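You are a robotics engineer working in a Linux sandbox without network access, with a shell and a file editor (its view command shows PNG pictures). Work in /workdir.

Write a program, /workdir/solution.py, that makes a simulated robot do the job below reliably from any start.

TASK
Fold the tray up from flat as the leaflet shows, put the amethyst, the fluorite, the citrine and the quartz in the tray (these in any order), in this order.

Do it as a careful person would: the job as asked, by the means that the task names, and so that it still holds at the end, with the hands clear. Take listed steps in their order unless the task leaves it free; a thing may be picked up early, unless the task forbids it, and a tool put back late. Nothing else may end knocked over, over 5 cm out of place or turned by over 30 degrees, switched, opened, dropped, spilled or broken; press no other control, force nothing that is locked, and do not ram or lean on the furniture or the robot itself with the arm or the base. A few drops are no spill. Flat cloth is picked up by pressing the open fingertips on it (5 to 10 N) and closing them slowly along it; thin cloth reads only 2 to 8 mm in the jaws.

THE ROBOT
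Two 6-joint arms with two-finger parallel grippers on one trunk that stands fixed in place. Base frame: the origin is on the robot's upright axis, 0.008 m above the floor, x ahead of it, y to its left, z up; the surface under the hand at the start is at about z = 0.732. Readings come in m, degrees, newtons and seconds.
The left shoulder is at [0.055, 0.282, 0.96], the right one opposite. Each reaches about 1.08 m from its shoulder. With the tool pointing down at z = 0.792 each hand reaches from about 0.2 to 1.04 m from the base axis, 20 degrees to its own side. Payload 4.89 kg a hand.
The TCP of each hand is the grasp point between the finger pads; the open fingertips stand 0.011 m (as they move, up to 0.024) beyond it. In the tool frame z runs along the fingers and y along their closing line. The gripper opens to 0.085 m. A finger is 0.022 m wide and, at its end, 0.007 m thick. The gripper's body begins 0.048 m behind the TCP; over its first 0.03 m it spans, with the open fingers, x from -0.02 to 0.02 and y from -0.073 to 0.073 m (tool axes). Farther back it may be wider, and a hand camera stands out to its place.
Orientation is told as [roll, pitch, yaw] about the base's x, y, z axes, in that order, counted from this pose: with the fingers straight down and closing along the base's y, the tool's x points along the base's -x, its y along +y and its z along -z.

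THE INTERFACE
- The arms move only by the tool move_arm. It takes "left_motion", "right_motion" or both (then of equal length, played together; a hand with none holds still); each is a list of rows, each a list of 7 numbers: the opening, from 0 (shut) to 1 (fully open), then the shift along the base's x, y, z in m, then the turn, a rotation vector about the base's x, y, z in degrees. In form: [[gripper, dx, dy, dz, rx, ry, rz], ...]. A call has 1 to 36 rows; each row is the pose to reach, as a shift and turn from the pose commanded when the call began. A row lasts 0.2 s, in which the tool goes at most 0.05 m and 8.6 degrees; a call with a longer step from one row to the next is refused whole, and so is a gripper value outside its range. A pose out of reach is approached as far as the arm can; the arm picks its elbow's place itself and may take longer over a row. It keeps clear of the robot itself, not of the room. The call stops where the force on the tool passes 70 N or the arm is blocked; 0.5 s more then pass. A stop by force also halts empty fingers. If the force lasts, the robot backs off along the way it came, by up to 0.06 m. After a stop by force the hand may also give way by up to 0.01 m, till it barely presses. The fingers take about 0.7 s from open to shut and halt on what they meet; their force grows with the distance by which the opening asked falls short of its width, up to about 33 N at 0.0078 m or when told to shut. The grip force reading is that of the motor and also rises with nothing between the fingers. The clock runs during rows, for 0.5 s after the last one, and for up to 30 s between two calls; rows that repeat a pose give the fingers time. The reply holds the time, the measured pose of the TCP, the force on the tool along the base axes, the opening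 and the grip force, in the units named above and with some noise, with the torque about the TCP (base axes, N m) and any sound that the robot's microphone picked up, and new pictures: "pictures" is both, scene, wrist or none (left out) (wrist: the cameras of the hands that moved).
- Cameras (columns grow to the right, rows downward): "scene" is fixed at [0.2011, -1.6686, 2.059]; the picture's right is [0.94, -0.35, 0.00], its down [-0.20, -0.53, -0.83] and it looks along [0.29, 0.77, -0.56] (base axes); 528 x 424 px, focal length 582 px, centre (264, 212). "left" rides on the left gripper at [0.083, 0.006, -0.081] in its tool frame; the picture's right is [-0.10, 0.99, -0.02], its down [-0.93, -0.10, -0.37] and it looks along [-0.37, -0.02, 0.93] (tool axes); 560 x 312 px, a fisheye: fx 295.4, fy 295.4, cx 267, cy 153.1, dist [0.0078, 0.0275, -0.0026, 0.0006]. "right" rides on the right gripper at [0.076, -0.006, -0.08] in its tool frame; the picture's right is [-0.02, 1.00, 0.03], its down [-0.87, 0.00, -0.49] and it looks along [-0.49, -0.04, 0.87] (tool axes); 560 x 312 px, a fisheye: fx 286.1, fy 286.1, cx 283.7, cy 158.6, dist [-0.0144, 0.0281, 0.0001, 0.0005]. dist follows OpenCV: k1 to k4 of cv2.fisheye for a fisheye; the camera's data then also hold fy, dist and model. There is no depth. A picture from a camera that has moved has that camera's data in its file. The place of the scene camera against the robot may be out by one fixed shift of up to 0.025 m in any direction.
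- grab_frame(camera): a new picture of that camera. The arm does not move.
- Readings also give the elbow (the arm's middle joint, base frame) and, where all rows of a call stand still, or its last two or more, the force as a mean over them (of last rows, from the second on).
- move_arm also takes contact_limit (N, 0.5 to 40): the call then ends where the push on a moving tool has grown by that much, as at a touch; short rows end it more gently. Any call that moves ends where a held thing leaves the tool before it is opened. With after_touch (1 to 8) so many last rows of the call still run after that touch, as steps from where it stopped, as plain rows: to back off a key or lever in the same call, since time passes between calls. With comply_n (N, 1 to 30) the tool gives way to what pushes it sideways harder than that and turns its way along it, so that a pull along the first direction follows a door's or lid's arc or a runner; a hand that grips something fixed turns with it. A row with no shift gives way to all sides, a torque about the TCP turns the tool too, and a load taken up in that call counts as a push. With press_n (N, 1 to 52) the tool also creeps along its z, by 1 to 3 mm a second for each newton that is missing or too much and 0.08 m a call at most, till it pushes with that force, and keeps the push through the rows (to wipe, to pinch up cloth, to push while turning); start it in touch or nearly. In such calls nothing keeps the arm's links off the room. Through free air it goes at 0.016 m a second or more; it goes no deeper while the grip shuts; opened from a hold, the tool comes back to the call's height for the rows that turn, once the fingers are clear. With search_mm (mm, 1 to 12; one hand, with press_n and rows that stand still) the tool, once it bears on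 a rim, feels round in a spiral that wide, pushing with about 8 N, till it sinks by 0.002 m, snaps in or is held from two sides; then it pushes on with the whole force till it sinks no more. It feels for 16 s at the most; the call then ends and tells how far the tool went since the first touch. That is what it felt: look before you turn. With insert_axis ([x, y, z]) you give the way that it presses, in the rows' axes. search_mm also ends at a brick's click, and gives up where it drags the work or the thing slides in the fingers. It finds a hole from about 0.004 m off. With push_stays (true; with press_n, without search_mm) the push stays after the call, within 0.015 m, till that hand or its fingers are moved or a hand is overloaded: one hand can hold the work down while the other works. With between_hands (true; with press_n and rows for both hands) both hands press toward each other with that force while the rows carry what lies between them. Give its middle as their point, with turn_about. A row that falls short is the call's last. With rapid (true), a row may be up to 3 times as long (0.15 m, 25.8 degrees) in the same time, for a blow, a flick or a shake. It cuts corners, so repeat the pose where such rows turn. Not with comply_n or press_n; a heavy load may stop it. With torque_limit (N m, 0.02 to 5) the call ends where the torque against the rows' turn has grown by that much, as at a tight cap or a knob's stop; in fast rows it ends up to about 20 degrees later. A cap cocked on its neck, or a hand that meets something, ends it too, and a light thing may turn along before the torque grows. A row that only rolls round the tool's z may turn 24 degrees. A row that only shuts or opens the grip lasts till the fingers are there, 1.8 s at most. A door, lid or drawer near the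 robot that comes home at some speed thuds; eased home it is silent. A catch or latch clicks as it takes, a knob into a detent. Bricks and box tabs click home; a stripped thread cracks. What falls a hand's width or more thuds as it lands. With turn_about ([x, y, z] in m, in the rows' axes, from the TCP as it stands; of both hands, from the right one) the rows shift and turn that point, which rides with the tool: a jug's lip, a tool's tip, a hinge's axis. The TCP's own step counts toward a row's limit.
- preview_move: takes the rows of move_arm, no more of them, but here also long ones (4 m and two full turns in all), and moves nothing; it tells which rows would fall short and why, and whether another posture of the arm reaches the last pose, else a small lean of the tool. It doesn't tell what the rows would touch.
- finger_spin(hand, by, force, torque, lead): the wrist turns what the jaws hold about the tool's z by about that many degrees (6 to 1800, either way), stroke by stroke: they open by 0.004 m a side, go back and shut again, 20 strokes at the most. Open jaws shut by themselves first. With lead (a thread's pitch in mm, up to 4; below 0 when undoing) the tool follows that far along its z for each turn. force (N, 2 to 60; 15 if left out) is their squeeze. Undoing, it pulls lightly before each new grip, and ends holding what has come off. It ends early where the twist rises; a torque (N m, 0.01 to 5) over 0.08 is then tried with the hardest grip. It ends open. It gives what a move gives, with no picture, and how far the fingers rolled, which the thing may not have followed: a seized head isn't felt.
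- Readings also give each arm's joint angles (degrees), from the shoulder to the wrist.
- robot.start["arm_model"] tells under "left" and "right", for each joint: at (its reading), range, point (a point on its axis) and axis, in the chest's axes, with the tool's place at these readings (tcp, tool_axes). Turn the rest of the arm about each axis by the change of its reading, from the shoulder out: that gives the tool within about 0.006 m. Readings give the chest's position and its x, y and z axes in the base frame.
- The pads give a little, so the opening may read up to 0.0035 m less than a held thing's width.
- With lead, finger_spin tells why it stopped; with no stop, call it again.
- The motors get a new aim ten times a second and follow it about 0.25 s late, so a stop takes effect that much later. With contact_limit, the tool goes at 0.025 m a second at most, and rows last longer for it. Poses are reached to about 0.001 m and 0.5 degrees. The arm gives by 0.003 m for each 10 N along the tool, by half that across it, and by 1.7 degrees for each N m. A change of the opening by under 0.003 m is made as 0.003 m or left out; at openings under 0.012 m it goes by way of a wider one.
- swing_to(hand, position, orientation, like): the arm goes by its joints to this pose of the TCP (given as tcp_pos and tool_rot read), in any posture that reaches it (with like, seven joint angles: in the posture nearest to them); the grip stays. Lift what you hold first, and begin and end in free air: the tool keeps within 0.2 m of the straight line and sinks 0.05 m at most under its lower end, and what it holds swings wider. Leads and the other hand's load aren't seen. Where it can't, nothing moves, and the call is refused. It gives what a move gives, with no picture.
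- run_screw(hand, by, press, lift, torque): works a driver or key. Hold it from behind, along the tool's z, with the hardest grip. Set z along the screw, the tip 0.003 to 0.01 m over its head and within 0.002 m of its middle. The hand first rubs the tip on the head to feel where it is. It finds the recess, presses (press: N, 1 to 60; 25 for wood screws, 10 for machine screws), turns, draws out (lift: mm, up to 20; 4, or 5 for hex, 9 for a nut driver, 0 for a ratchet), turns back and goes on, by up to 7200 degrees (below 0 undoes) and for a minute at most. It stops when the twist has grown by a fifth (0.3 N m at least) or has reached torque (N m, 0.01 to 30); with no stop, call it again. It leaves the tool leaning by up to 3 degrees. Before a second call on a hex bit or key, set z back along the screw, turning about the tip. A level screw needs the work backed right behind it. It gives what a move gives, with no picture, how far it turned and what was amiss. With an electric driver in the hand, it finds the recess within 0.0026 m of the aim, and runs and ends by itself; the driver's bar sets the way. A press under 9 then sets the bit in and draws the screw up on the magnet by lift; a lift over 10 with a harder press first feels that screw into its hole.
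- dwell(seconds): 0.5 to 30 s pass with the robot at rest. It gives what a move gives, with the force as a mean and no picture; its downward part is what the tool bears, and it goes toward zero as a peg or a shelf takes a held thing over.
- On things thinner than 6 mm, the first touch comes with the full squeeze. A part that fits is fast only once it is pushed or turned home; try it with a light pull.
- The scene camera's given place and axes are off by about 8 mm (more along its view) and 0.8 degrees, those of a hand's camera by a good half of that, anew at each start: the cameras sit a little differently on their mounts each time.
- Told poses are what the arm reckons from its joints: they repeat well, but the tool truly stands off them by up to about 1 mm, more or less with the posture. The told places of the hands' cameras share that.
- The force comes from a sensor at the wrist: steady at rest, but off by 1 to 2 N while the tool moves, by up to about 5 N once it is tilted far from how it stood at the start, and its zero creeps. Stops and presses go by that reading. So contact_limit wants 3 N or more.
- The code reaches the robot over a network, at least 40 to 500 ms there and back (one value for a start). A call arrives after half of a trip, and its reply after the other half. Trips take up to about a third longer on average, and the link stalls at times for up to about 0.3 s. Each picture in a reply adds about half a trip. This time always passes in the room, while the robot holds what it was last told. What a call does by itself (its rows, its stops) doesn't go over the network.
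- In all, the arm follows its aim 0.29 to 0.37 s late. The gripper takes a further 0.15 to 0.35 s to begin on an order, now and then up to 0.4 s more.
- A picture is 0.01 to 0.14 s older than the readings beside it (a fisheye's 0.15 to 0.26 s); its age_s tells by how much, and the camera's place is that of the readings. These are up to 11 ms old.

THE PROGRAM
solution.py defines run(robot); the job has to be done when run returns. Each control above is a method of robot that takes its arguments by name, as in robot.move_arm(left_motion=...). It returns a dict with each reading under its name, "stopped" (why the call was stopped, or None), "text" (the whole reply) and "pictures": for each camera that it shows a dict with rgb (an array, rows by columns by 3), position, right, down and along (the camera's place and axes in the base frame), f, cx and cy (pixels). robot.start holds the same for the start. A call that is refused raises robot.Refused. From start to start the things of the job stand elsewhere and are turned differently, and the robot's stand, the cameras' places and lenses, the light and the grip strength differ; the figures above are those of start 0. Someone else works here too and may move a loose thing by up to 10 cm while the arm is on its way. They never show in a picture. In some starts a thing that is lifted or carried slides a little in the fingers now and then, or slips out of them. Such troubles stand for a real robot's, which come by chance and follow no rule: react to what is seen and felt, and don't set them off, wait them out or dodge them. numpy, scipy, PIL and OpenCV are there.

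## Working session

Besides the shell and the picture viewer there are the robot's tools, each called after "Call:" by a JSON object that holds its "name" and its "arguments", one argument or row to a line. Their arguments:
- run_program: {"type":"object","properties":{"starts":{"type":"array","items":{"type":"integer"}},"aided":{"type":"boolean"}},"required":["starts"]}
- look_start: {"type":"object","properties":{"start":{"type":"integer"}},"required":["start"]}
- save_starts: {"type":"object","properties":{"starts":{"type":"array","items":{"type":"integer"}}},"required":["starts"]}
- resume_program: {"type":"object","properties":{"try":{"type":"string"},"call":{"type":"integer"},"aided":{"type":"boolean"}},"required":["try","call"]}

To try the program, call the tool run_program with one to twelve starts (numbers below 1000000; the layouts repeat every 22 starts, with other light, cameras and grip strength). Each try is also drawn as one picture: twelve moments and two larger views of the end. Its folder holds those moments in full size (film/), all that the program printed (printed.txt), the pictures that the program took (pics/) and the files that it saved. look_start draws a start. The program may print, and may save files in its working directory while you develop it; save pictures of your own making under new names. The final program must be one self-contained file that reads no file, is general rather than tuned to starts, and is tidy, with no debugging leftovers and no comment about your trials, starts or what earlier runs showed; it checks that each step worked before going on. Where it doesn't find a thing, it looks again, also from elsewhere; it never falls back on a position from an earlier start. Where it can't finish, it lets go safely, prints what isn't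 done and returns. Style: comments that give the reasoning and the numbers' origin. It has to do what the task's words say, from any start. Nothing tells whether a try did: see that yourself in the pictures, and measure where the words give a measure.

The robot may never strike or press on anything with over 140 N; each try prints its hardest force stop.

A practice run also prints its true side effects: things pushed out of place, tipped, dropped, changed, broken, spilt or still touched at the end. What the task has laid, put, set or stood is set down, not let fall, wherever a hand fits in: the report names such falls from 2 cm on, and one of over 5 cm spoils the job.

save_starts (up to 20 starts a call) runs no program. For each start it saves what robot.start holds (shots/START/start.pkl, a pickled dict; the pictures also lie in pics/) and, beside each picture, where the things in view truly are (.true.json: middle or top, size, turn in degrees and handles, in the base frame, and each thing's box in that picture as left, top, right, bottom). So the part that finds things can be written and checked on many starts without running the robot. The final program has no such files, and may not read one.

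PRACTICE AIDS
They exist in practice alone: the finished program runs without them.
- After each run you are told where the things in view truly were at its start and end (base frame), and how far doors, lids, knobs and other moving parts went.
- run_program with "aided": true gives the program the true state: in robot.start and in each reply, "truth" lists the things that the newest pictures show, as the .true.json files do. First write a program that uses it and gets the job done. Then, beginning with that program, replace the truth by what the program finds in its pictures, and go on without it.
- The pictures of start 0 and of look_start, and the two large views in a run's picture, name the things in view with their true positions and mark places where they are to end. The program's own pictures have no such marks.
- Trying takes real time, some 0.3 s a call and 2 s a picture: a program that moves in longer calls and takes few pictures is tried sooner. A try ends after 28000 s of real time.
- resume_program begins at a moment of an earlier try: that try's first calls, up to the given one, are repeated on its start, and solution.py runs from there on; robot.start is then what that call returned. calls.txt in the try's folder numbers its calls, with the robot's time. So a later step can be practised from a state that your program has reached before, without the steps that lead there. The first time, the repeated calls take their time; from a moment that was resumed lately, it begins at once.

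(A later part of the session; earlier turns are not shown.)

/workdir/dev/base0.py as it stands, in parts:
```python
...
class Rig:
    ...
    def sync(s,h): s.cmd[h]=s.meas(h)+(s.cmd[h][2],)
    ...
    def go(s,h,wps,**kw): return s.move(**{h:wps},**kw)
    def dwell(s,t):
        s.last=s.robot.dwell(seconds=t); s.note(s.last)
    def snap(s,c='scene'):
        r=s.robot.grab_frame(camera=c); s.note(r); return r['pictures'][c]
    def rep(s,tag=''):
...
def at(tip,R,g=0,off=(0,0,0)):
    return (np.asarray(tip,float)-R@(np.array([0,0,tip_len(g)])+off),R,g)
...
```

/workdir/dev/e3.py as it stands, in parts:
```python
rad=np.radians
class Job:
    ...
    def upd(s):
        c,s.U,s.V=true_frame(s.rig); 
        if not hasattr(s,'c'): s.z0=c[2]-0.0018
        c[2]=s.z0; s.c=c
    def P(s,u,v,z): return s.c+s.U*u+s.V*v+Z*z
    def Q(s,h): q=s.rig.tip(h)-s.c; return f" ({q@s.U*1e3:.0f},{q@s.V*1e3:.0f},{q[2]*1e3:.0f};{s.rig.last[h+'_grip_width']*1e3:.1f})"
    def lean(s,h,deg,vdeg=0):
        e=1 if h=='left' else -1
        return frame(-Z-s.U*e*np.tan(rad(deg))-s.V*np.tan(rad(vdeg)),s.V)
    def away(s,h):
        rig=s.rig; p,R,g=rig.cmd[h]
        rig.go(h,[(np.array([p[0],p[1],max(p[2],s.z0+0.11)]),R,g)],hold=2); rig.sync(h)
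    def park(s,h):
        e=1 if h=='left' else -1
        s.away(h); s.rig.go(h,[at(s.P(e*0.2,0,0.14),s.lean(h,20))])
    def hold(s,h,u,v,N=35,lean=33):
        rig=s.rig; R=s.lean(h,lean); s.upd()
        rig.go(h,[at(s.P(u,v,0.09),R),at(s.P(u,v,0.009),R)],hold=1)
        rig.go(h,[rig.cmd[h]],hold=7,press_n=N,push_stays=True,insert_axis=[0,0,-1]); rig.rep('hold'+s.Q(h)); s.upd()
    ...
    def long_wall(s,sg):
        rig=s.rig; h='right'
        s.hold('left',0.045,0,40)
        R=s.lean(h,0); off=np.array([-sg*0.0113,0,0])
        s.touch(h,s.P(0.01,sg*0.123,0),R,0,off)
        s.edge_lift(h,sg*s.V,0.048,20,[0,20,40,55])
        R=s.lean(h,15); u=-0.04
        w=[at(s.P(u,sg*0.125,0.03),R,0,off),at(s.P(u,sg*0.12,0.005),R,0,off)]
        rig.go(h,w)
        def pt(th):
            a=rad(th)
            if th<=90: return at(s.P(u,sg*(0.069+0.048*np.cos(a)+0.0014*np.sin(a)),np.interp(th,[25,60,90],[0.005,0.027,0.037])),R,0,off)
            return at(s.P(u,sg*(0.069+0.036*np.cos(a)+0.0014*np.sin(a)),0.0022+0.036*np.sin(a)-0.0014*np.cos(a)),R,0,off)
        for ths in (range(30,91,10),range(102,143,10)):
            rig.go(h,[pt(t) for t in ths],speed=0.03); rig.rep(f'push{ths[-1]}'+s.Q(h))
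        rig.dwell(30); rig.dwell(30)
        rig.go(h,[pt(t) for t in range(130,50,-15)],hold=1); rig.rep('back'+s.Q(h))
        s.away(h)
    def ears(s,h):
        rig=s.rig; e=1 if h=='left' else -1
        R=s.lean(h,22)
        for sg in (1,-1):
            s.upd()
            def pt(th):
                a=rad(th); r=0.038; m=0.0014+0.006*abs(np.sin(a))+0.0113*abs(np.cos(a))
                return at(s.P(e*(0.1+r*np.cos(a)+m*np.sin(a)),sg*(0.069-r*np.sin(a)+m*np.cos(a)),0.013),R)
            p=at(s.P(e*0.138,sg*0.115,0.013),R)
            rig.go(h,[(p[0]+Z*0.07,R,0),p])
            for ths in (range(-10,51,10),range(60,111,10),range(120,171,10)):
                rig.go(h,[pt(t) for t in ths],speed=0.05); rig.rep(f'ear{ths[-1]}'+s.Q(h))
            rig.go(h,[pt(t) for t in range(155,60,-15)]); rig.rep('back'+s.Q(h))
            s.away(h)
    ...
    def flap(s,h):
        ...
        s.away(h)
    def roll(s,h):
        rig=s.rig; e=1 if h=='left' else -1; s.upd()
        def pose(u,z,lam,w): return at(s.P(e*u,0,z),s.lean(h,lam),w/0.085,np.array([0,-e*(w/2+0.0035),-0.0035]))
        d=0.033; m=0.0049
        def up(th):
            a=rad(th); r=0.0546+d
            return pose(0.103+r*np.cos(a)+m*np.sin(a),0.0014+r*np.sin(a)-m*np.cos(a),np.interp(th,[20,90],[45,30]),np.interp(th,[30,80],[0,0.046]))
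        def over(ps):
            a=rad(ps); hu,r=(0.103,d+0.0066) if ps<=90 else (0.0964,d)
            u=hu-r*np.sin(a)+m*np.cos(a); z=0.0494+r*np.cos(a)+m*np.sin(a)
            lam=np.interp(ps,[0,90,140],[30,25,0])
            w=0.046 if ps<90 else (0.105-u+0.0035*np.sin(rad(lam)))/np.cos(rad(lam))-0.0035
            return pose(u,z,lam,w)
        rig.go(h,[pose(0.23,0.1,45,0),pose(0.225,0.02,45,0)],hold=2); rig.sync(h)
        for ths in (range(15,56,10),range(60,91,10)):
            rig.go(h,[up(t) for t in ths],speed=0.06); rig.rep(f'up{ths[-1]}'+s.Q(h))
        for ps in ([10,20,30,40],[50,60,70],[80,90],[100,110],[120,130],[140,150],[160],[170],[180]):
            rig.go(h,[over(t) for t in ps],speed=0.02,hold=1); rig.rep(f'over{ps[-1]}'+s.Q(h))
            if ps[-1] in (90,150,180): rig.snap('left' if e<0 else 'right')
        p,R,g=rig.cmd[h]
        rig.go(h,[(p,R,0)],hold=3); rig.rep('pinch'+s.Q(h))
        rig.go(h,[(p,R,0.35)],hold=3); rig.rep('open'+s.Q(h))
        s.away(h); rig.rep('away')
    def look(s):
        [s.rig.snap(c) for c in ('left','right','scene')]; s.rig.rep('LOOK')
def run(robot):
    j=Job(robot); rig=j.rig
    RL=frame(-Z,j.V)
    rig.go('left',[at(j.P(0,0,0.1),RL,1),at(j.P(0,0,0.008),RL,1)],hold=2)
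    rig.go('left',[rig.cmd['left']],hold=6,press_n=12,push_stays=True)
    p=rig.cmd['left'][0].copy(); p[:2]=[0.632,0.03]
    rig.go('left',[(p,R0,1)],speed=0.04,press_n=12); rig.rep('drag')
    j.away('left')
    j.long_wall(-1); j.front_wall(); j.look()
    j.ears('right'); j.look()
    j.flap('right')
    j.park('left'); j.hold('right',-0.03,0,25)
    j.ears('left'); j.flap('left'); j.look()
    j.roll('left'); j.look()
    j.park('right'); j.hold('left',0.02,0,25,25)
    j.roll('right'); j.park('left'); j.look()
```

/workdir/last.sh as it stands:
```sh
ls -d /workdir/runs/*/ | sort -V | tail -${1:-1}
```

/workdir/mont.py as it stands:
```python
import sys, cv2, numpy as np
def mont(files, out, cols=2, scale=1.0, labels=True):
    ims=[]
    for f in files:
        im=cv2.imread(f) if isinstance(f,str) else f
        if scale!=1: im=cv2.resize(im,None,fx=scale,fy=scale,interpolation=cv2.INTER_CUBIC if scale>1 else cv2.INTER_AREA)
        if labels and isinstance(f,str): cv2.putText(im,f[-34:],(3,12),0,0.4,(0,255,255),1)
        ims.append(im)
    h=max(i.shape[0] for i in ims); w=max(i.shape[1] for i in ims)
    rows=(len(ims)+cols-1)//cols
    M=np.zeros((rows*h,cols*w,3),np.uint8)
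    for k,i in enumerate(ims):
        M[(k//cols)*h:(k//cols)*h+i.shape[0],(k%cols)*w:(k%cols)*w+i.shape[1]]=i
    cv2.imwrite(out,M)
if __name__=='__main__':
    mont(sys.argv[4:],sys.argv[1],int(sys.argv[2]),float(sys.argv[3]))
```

```bash
cd /workdir && d=$(./last.sh); python3 mont.py tmp/a.png 3 1 $(ls $d/pics/*.png | tail -8) $(ls $d/film/* | tail -1)
```

```text
(no output)
```

View /workdir/tmp/a.png

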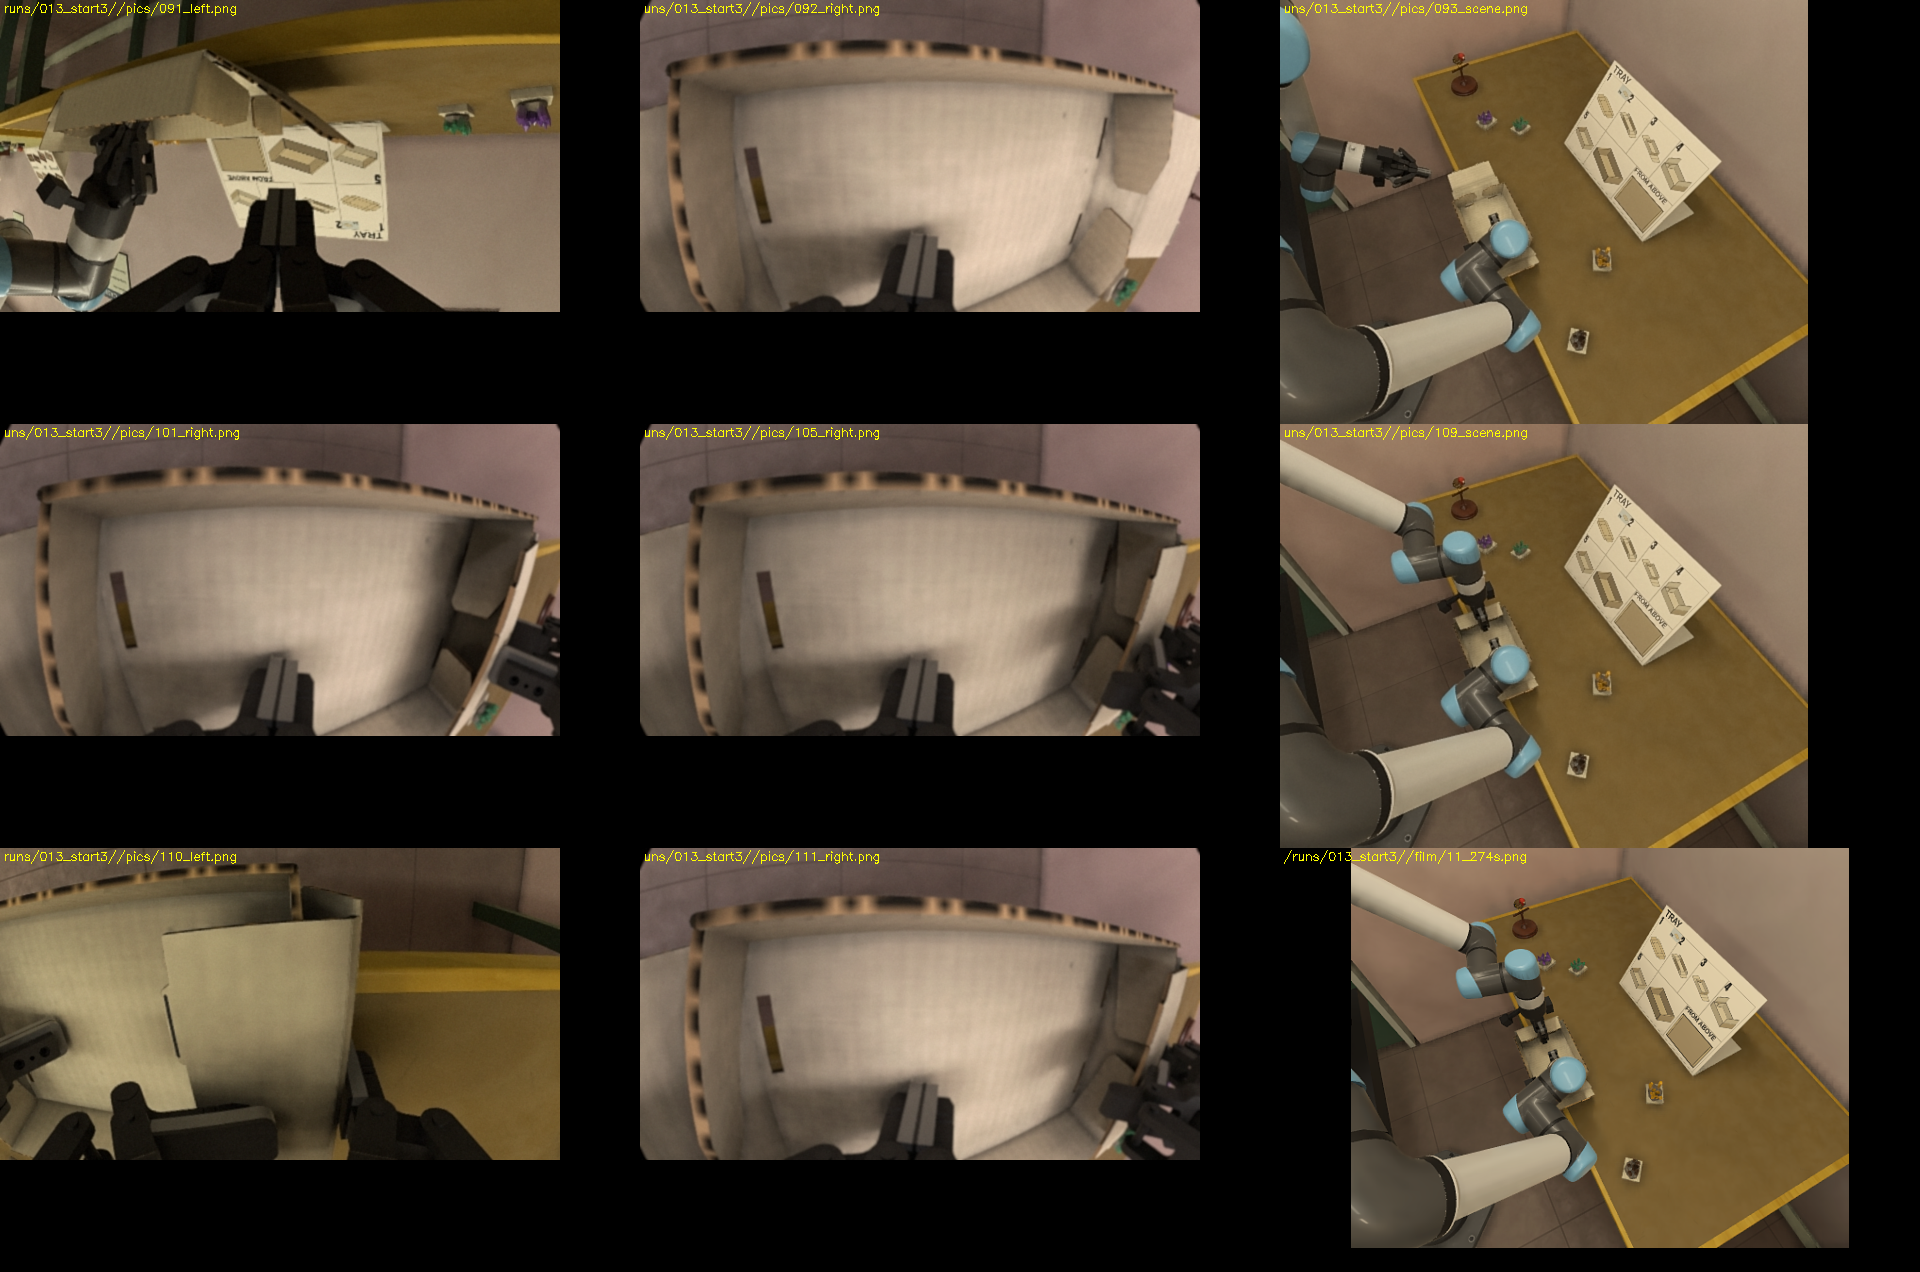

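```bash
cd /workdir
python3 - <<'EOF'
s=open('dev/e3.py').read()
s=s.replace("rig.dwell(30); rig.dwell(30)","rig.dwell(20)").replace("        rig.dwell(30)\n","        rig.dwell(10)\n")
s=s.replace("range(102,143,10)","range(104,155,10)")
s=s.replace("p=at(s.P(e*0.138,sg*0.115,0.013),R)","p=at(s.P(e*0.13,sg*0.125,0.013),R)")
a=s.index("    def roll("); b=s.index("    def look(")
s=s[:a]+'''    def nudge(s,h):
        rig=s.rig; e=1 if h=='left' else -1; s.upd(); R=s.lean(h,22)
        for sg in (-1,1):
            f=lambda v,z:at(s.P(e*0.07,sg*(v+0.0113),z),R)
            rig.go(h,[f(0.095,0.08),f(0.095,0.035),f(0.08,0.035)]); rig.go(h,[f(0.067,0.035)],speed=0.03); rig.rep('nudge'+s.Q(h))
            rig.go(h,[f(0.085,0.035),f(0.095,0.08)],speed=0.05); rig.rep('back')
    def roll(s,h):
        rig=s.rig; e=1 if h=='left' else -1; s.upd()
        def pose(u,z,lam,w): return at(s.P(e*u,0,z),s.lean(h,lam),w/0.085,np.array([0,-e*(w/2+0.002),-0.002]))
        d=0.033
        def pt(al,ps,m=0.004):
            a=rad(ps); t=rad(min(90,(ps+al-90)/2)); al=rad(al)
            return (0.103+0.048*np.cos(al)-0.0066*np.sin(t)-d*np.sin(a)+m*np.cos(a), 0.0014+0.048*np.sin(al)+0.0066*np.cos(t)+d*np.cos(a)+m*np.sin(a))
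        def step(tag,w,**kw): rig.go(h,w,**kw); rig.rep(tag+s.Q(h))
        rig.go(h,[pose(0.23,0.1,45,0),pose(0.21,0.025,45,0)],hold=2); rig.sync(h)
        step('up',[pose(*pt(a,a-90+5,0.006),np.interp(a,[20,90],[45,35]),0) for a in range(20,91,10)],speed=0.06)
        for ps in ([15,25,35,45],[55,65],[75]):
            step(f'over{ps[-1]}',[pose(*pt(91,p),np.interp(p,[0,75],[35,17]),0) for p in ps],speed=0.03)
        rig.dwell(10)
        step('ease',[pose(*pt(84,73),17,0)],speed=0.02)
        u,z=pt(84,73); lam=17
        step('open',[pose(u,z,lam,w) for w in np.linspace(0,0.05,13)[1:]],hold=2)
        rig.snap(h)
        def over(ps,al=89):
            u,z=pt(al,ps); lam=np.interp(ps,[75,90,110,150],[17,22,22,0])
            w=(0.105+np.interp(ps,[75,100,120],[0.012,0.005,0.001])-u+0.002*np.sin(rad(lam)))/np.cos(rad(lam))-0.002
            return pose(u,z,lam,w)
        for ps in ([82,90],[100,110],[120,130],[140,150],[160],[170],[180]):
            step(f'over{ps[-1]}',[over(t,np.interp(t,[75,110],[84,89])) for t in ps],speed=0.02,hold=1)
            if ps[-1] in (110,150,180): rig.snap(h)
        p,R,g=rig.cmd[h]
        step('pinch',[(p,R,0)],hold=3)
        step('open',[(p,R,0.35)],hold=3)
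        s.away(h); rig.rep('away')
'''+s[b:]
a=s.index("    j.park('left'); j.hold('right'")
s=s[:a]+'''    j.park('left'); j.hold('right',-0.01,0,25,20)
    j.ears('left'); j.nudge('left'); j.flap('left'); j.look()
    j.roll('left'); j.look()
    j.park('left'); j.park('right'); j.hold('left',0.01,0,25,20)
    j.roll('right'); j.park('left'); j.look()
'''
open('dev/e3.py','w').write(s)
EOF
cat dev/base0.py dev/e3.py > solution.py
```

```text
(no output)
```

Call:
{"name": "run_program", "arguments": {
  "starts": [3],
  "aided": true
}}

```text
start 3: the program ran to its end; ended at 323 s after 137 calls; force stops 0; side effects: mn tray hangs over the edge; picture: runs/014_start3/film.png
truly, at the start (base frame, m): tray middle [0.781, 0.079, 0.747], turned -96.0 degrees; amethyst middle [0.774, 0.43, 0.768], turned 24.0 degrees; tray inside top [0.785, 0.079, 0.748], turned -96.0 degrees; fluorite middle [0.867, 0.351, 0.767], turned -156.0 degrees; citrine middle [0.859, -0.192, 0.768], turned 62.0 degrees; quartz middle [0.699, -0.346, 0.766], turned -129.0 degrees; tray left front ear middle [0.703, 0.218, 0.747], turned to 0.0 degrees (shut 90.0, open 0.0); tray left inner wall middle [0.8, 0.26, 0.747], turned to 0.0 degrees (shut 90.0, open 0.0); tray right front ear middle [0.676, -0.041, 0.747], turned to 0.0 degrees (shut 90.0, open 0.0); tray left wall top middle [0.797, 0.233, 0.747], turned to 0.0 degrees (shut 90.0, open 0.0); tray left outer wall middle [0.794, 0.206, 0.747], turned to 0.0 degrees (shut 90.0, open 0.0); tray right inner wall middle [0.762, -0.102, 0.747], turned to 0.0 degrees (shut 90.0, open 0.0); tray right wall top middle [0.765, -0.075, 0.747], turned to 0.0 degrees (shut 90.0, open 0.0); tray right outer wall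 middle [0.768, -0.048, 0.747], turned to 0.0 degrees (shut 90.0, open 0.0); mounted finch middle [0.769, 0.64, 0.822], turned 106.0 degrees; tray front wall middle [0.689, 0.089, 0.747], turned to 0.0 degrees (shut 90.0, open 0.0)
truly, at the end (base frame, m): tray middle [0.64, 0.036, 0.747], turned -93.0 degrees; amethyst middle [0.774, 0.43, 0.768], turned 24.0 degrees; tray inside top [0.644, 0.036, 0.748], turned -93.0 degrees; fluorite middle [0.867, 0.351, 0.767], turned -156.0 degrees; citrine middle [0.859, -0.192, 0.768], turned 62.0 degrees; quartz middle [0.699, -0.346, 0.766], turned -129.0 degrees; tray right inner wall middle [0.635, -0.075, 0.805], turned to 36.0 degrees (shut 90.0, open 0.0); tray right wall top middle [0.634, -0.095, 0.788], turned to 57.0 degrees (shut 90.0, open 0.0); tray right outer wall middle [0.634, -0.082, 0.766], turned to 52.3 degrees (shut 90.0, open 0.0); tray right front ear middle [0.595, -0.064, 0.772], turned to 84.9 degrees (shut 90.0, open 0.0); tray right back ear middle [0.675, -0.067, 0.772], turned to 86.4 degrees (shut 90.0, open 0.0); tray left inner wall middle [0.645, 0.151, 0.805], turned to 35.1 degrees (shut 90.0, open 0.0); tray left wall top middle [0.646, 0.17, 0.787], turned to 56.0 degrees (shut 90.0, open 0.0); tray front wall middle [0.569, 0.04, 0.771], turned to 85.5 degrees (shut 90.0, open 0.0); tray back wall middle [0.711, 0.033, 0.771], turned to 86.1 degrees (shut 90.0, open 0.0); tray left outer wall middle [0.646, 0.155, 0.765], turned to 49.1 degrees (shut 90.0, open 0.0)
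truly, parts that move: tray left front ear turns from 90 (shut) to 0 (open) degrees: 0 at the start, -20.3 to 167.7 on the way, 86.6 at the end; tray left inner wall turns from 90 (shut) to 0 (open) degrees: 0 at the start, 0 to 63.9 on the way, 35.1 at the end; tray right front ear turns from 90 (shut) to 0 (open) degrees: 0 at the start, -20.3 to 164.5 on the way, 84.9 at the end; tray left wall top turns from 90 (shut) to 0 (open) degrees: 0 at the start, 0 to 99 on the way, 56 at the end; tray left outer wall turns from 90 (shut) to 0 (open) degrees: 0 at the start, 0 to 90.7 on the way, 49.1 at the end; tray right inner wall turns from 90 (shut) to 0 (open) degrees: 0 at the start, 0 to 64 on the way, 36 at the end; tray right wall top turns from 90 (shut) to 0 (open) degrees: 0 at the start, 0 to 99.2 on the way, 57 at the end; tray right outer wall turns from 90 (shut) to 0 (open) degrees: 0 at the start, 0 to 90.6 on the way, 52.3 at the end
```

```bash
cd /workdir; tail -n +9 $(./last.sh)/log.txt | grep -v -E '^ear(50|110)'
```

```text
push90 (-40,-83,36;0.0) #15 L-8,-1,39 R4,0,-1 | bw=88
push154 (-40,-53,25;0.0) #16 L-8,-1,39 R8,-2,10 | bw=140 lbe=-11 rbe=-11
back (-40,-109,23;0.0) #18 L-7,-1,39 R-1,-1,1 | bw=86 lbe=-9 rbe=-9 tray=(637, 36, -93, 0)
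push35 (2,105,10;0.0) #21 L-6,-1,39 R-1,-1,-7 | fw=33
push90 (2,80,31;0.0) #22 L-5,-2,38 R-6,0,-2 | fw=86 tray=(638, 36, -92, 0)
push154 (2,50,21;0.0) #23 L-5,-1,40 R-10,-3,12 | fw=141 lfe=-12 rfe=-12
back (2,98,22;0.0) #25 L-4,-1,40 R0,-2,1 | fw=85 lfe=-8 rfe=-8 tray=(639, 36, -92, 0)
LOOK #29 L-4,-1,40 R-0,-2,1 | bw=86 fw=85 lbe=-9 lfe=-8 liw=0 low=0 lwt=0 rbe=-9 rfe=-8 row=0 tray=(639, 36, -92, 0)
ear170 (-66,49,13;0.0) #33 L-3,-1,40 R-0,-2,2 | fw=81 rfe=164
back (-127,39,13;0.0) #34 L-3,-1,40 R-1,-1,1 | rfe=85
ear170 (-66,-49,13;0.0) #39 L-2,-1,40 R-2,-2,1 | bw=81 rbe=168
back (-126,-40,14;0.0) #40 L-3,-1,40 R-1,-1,1 | rbe=86
LOOK #44 L-2,-1,40 R-1,-1,1 | bw=81 fw=81 lbe=-9 lfe=-8 low=0 lwt=0 rbe=86 rfe=85 row=0 rwt=0 tray=(639, 36, -92, 0)
flap34 (-175,60,28;0.0) #46 L-2,-1,40 R-0,-3,0 | riw=4 row=28 rwt=5
flap84 (-120,60,69;0.0) #47 L-2,-2,39 R-2,-4,1 | rfe=87 row=80
back #48 L-2,-1,39 R-0,-2,2 | rfe=85 riw=1 rwt=1 tray=(640, 36, -92, 0)
hold (-10,0,3;0.0) #53 L1,-1,0 R-7,-3,25 | row=37 tray=(638, 36, -92, 0)
ear170 (65,50,13;0.0) #57 L1,-1,-0 R-6,-3,25 | fw=81 lfe=168
back (127,40,14;0.0) #58 L1,-1,0 R-6,-3,25 | lfe=87
ear170 (65,-49,13;0.0) #63 L-0,-0,0 R-6,-3,25 | bw=82 lbe=166
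back (126,-40,14;0.0) #64 L0,-2,0 R-6,-3,25 | lbe=86
nudge (70,-81,35;0.0) #67 L6,-3,0 R-6,-3,25 | bw=92 rbe=88
back #68 L1,-2,-0 R-5,-3,25 | bw=86 rbe=86
nudge (71,79,35;0.0) #70 L-4,-2,1 R-4,-2,24 | fw=92 rfe=88 tray=(639, 37, -93, 0)
back #71 L1,-1,1 R-4,-2,24 | fw=86 rfe=85
flap34 (175,60,29;0.0) #73 L4,-1,3 R-4,-2,24 | liw=4 low=29 lwt=6 tray=(640, 37, -93, 0)
flap84 (121,60,69;0.0) #74 L2,-1,4 R-4,-2,24 | low=80
back #75 L3,-3,5 R-4,-2,24 | liw=1 lwt=1
LOOK #79 L3,-3,4 R-4,-2,24 | bw=86 fw=85 lbe=86 lfe=87 liw=1 low=37 rbe=86 rfe=85 row=37 rwt=1 tray=(640, 37, -93, 0)
up (107,-0,86;0.0) #81 L0,-1,1 R-3,-2,24 | lbe=89 lfe=89 liw=4 low=88 lwt=5
over45 (81,-0,79;0.0) #82 L1,2,2 R-4,-2,24 | lbe=92 lfe=92 liw=13 low=91 lwt=29
over65 (72,0,71;0.0) #83 L0,2,2 R-3,-2,24 | lwt=46
over75 (69,0,66;0.0) #84 L2,0,3 R-3,-2,24 | lwt=55
ease (75,0,66;0.0) #86 L-1,-2,2 R-3,-2,24 | lbe=90 lfe=90 liw=9 low=89 lwt=57
open (99,0,59;50.8) #87 L0,-2,3 R-3,-2,24 | 
over90 (91,0,48;46.4) #89 L1,1,3 R-3,-2,24 | low=91 lwt=71
over110 (88,-0,35;44.0) #90 L2,-0,3 R-3,-2,24 | lwt=91
over130 (89,-0,31;35.6) #92 L-1,-1,5 R-3,-1,24 | liw=21 lwt=99
over150 (92,-0,24;27.2) #93 L1,-3,3 R-3,-1,23 | liw=45
over160 (94,0,20;21.6) #95 L0,-2,4 R-3,-2,24 | liw=58
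over170 (95,0,19;20.8) #96 L-1,-5,7 R-2,-1,24 | liw=61 low=89
over180 (95,-0,19;20.4) #97 L-2,-13,9 R-4,-1,26 | liw=63 lwt=96
pinch (95,-0,19;20.4) #99 L-2,-12,10 R-4,-1,26 | 
open (95,0,20;30.4) #100 L-0,-1,1 R-4,-1,26 | liw=55 lwt=94
away #101 L1,0,0 R-4,-2,26 | lbe=86 lfe=87 liw=36 low=52 lwt=57
LOOK #104 L1,0,0 R-4,-2,26 | bw=86 fw=86 lbe=86 lfe=87 liw=36 low=52 lwt=57 rbe=86 rfe=85 row=37 tray=(640, 37, -93, 0)
hold (9,-0,3;0.0) #110 L-6,1,25 R-1,-0,1 | low=49 tray=(639, 36, -93, 0)
up (-106,0,87;0.0) #112 L-6,1,25 R-1,-4,2 | rbe=89 rfe=89 riw=4 row=88 rwt=5 tray=(640, 36, -93, 0)
over45 (-81,0,80;0.0) #113 L-6,1,25 R0,-4,3 | rbe=91 rfe=91 riw=13 row=91 rwt=29
over65 (-72,0,71;0.0) #114 L-6,0,25 R-1,-4,3 | rwt=46
over75 (-69,0,65;0.0) #115 L-6,1,25 R-0,-3,3 | rwt=56
ease (-75,0,67;0.0) #117 L-5,1,25 R-0,-1,3 | riw=8 row=89
open (-99,0,59;50.8) #118 L-5,1,25 R-1,-1,4 | 
over90 (-92,1,48;46.0) #120 L-5,0,24 R-1,-3,4 | rwt=72
over110 (-87,-0,36;43.6) #121 L-5,0,25 R-0,-1,4 | riw=10 rwt=91
over130 (-89,0,31;36.4) #123 L-4,-1,24 R-0,1,5 | riw=21 rwt=99
over150 (-93,0,24;26.8) #124 L-4,-1,24 R1,2,4 | riw=45
over160 (-94,0,20;22.4) #126 L-4,-1,24 R-0,2,3 | riw=56
over170 (-95,0,20;20.8) #127 L-3,-1,24 R-2,6,6 | riw=61
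over180 (-95,0,20;20.0) #128 L-3,-1,24 R-2,12,10 | riw=63 rwt=96
pinch (-95,0,20;20.0) #130 L-3,-1,24 R-2,11,11 | 
open (-95,1,21;30.0) #131 L-3,-1,24 R0,1,2 | rbe=89 rfe=89 riw=57 rwt=93
away #132 L-3,-1,24 R-0,0,-0 | rbe=86 rfe=85 riw=36 row=52 rwt=57
LOOK #137 L0,-2,1 R0,-0,-1 | bw=86 fw=86 liw=35 low=49 lwt=56 rbe=86 rfe=85 riw=36 row=52 rwt=57 tray=(640, 36, -93, 0)
```

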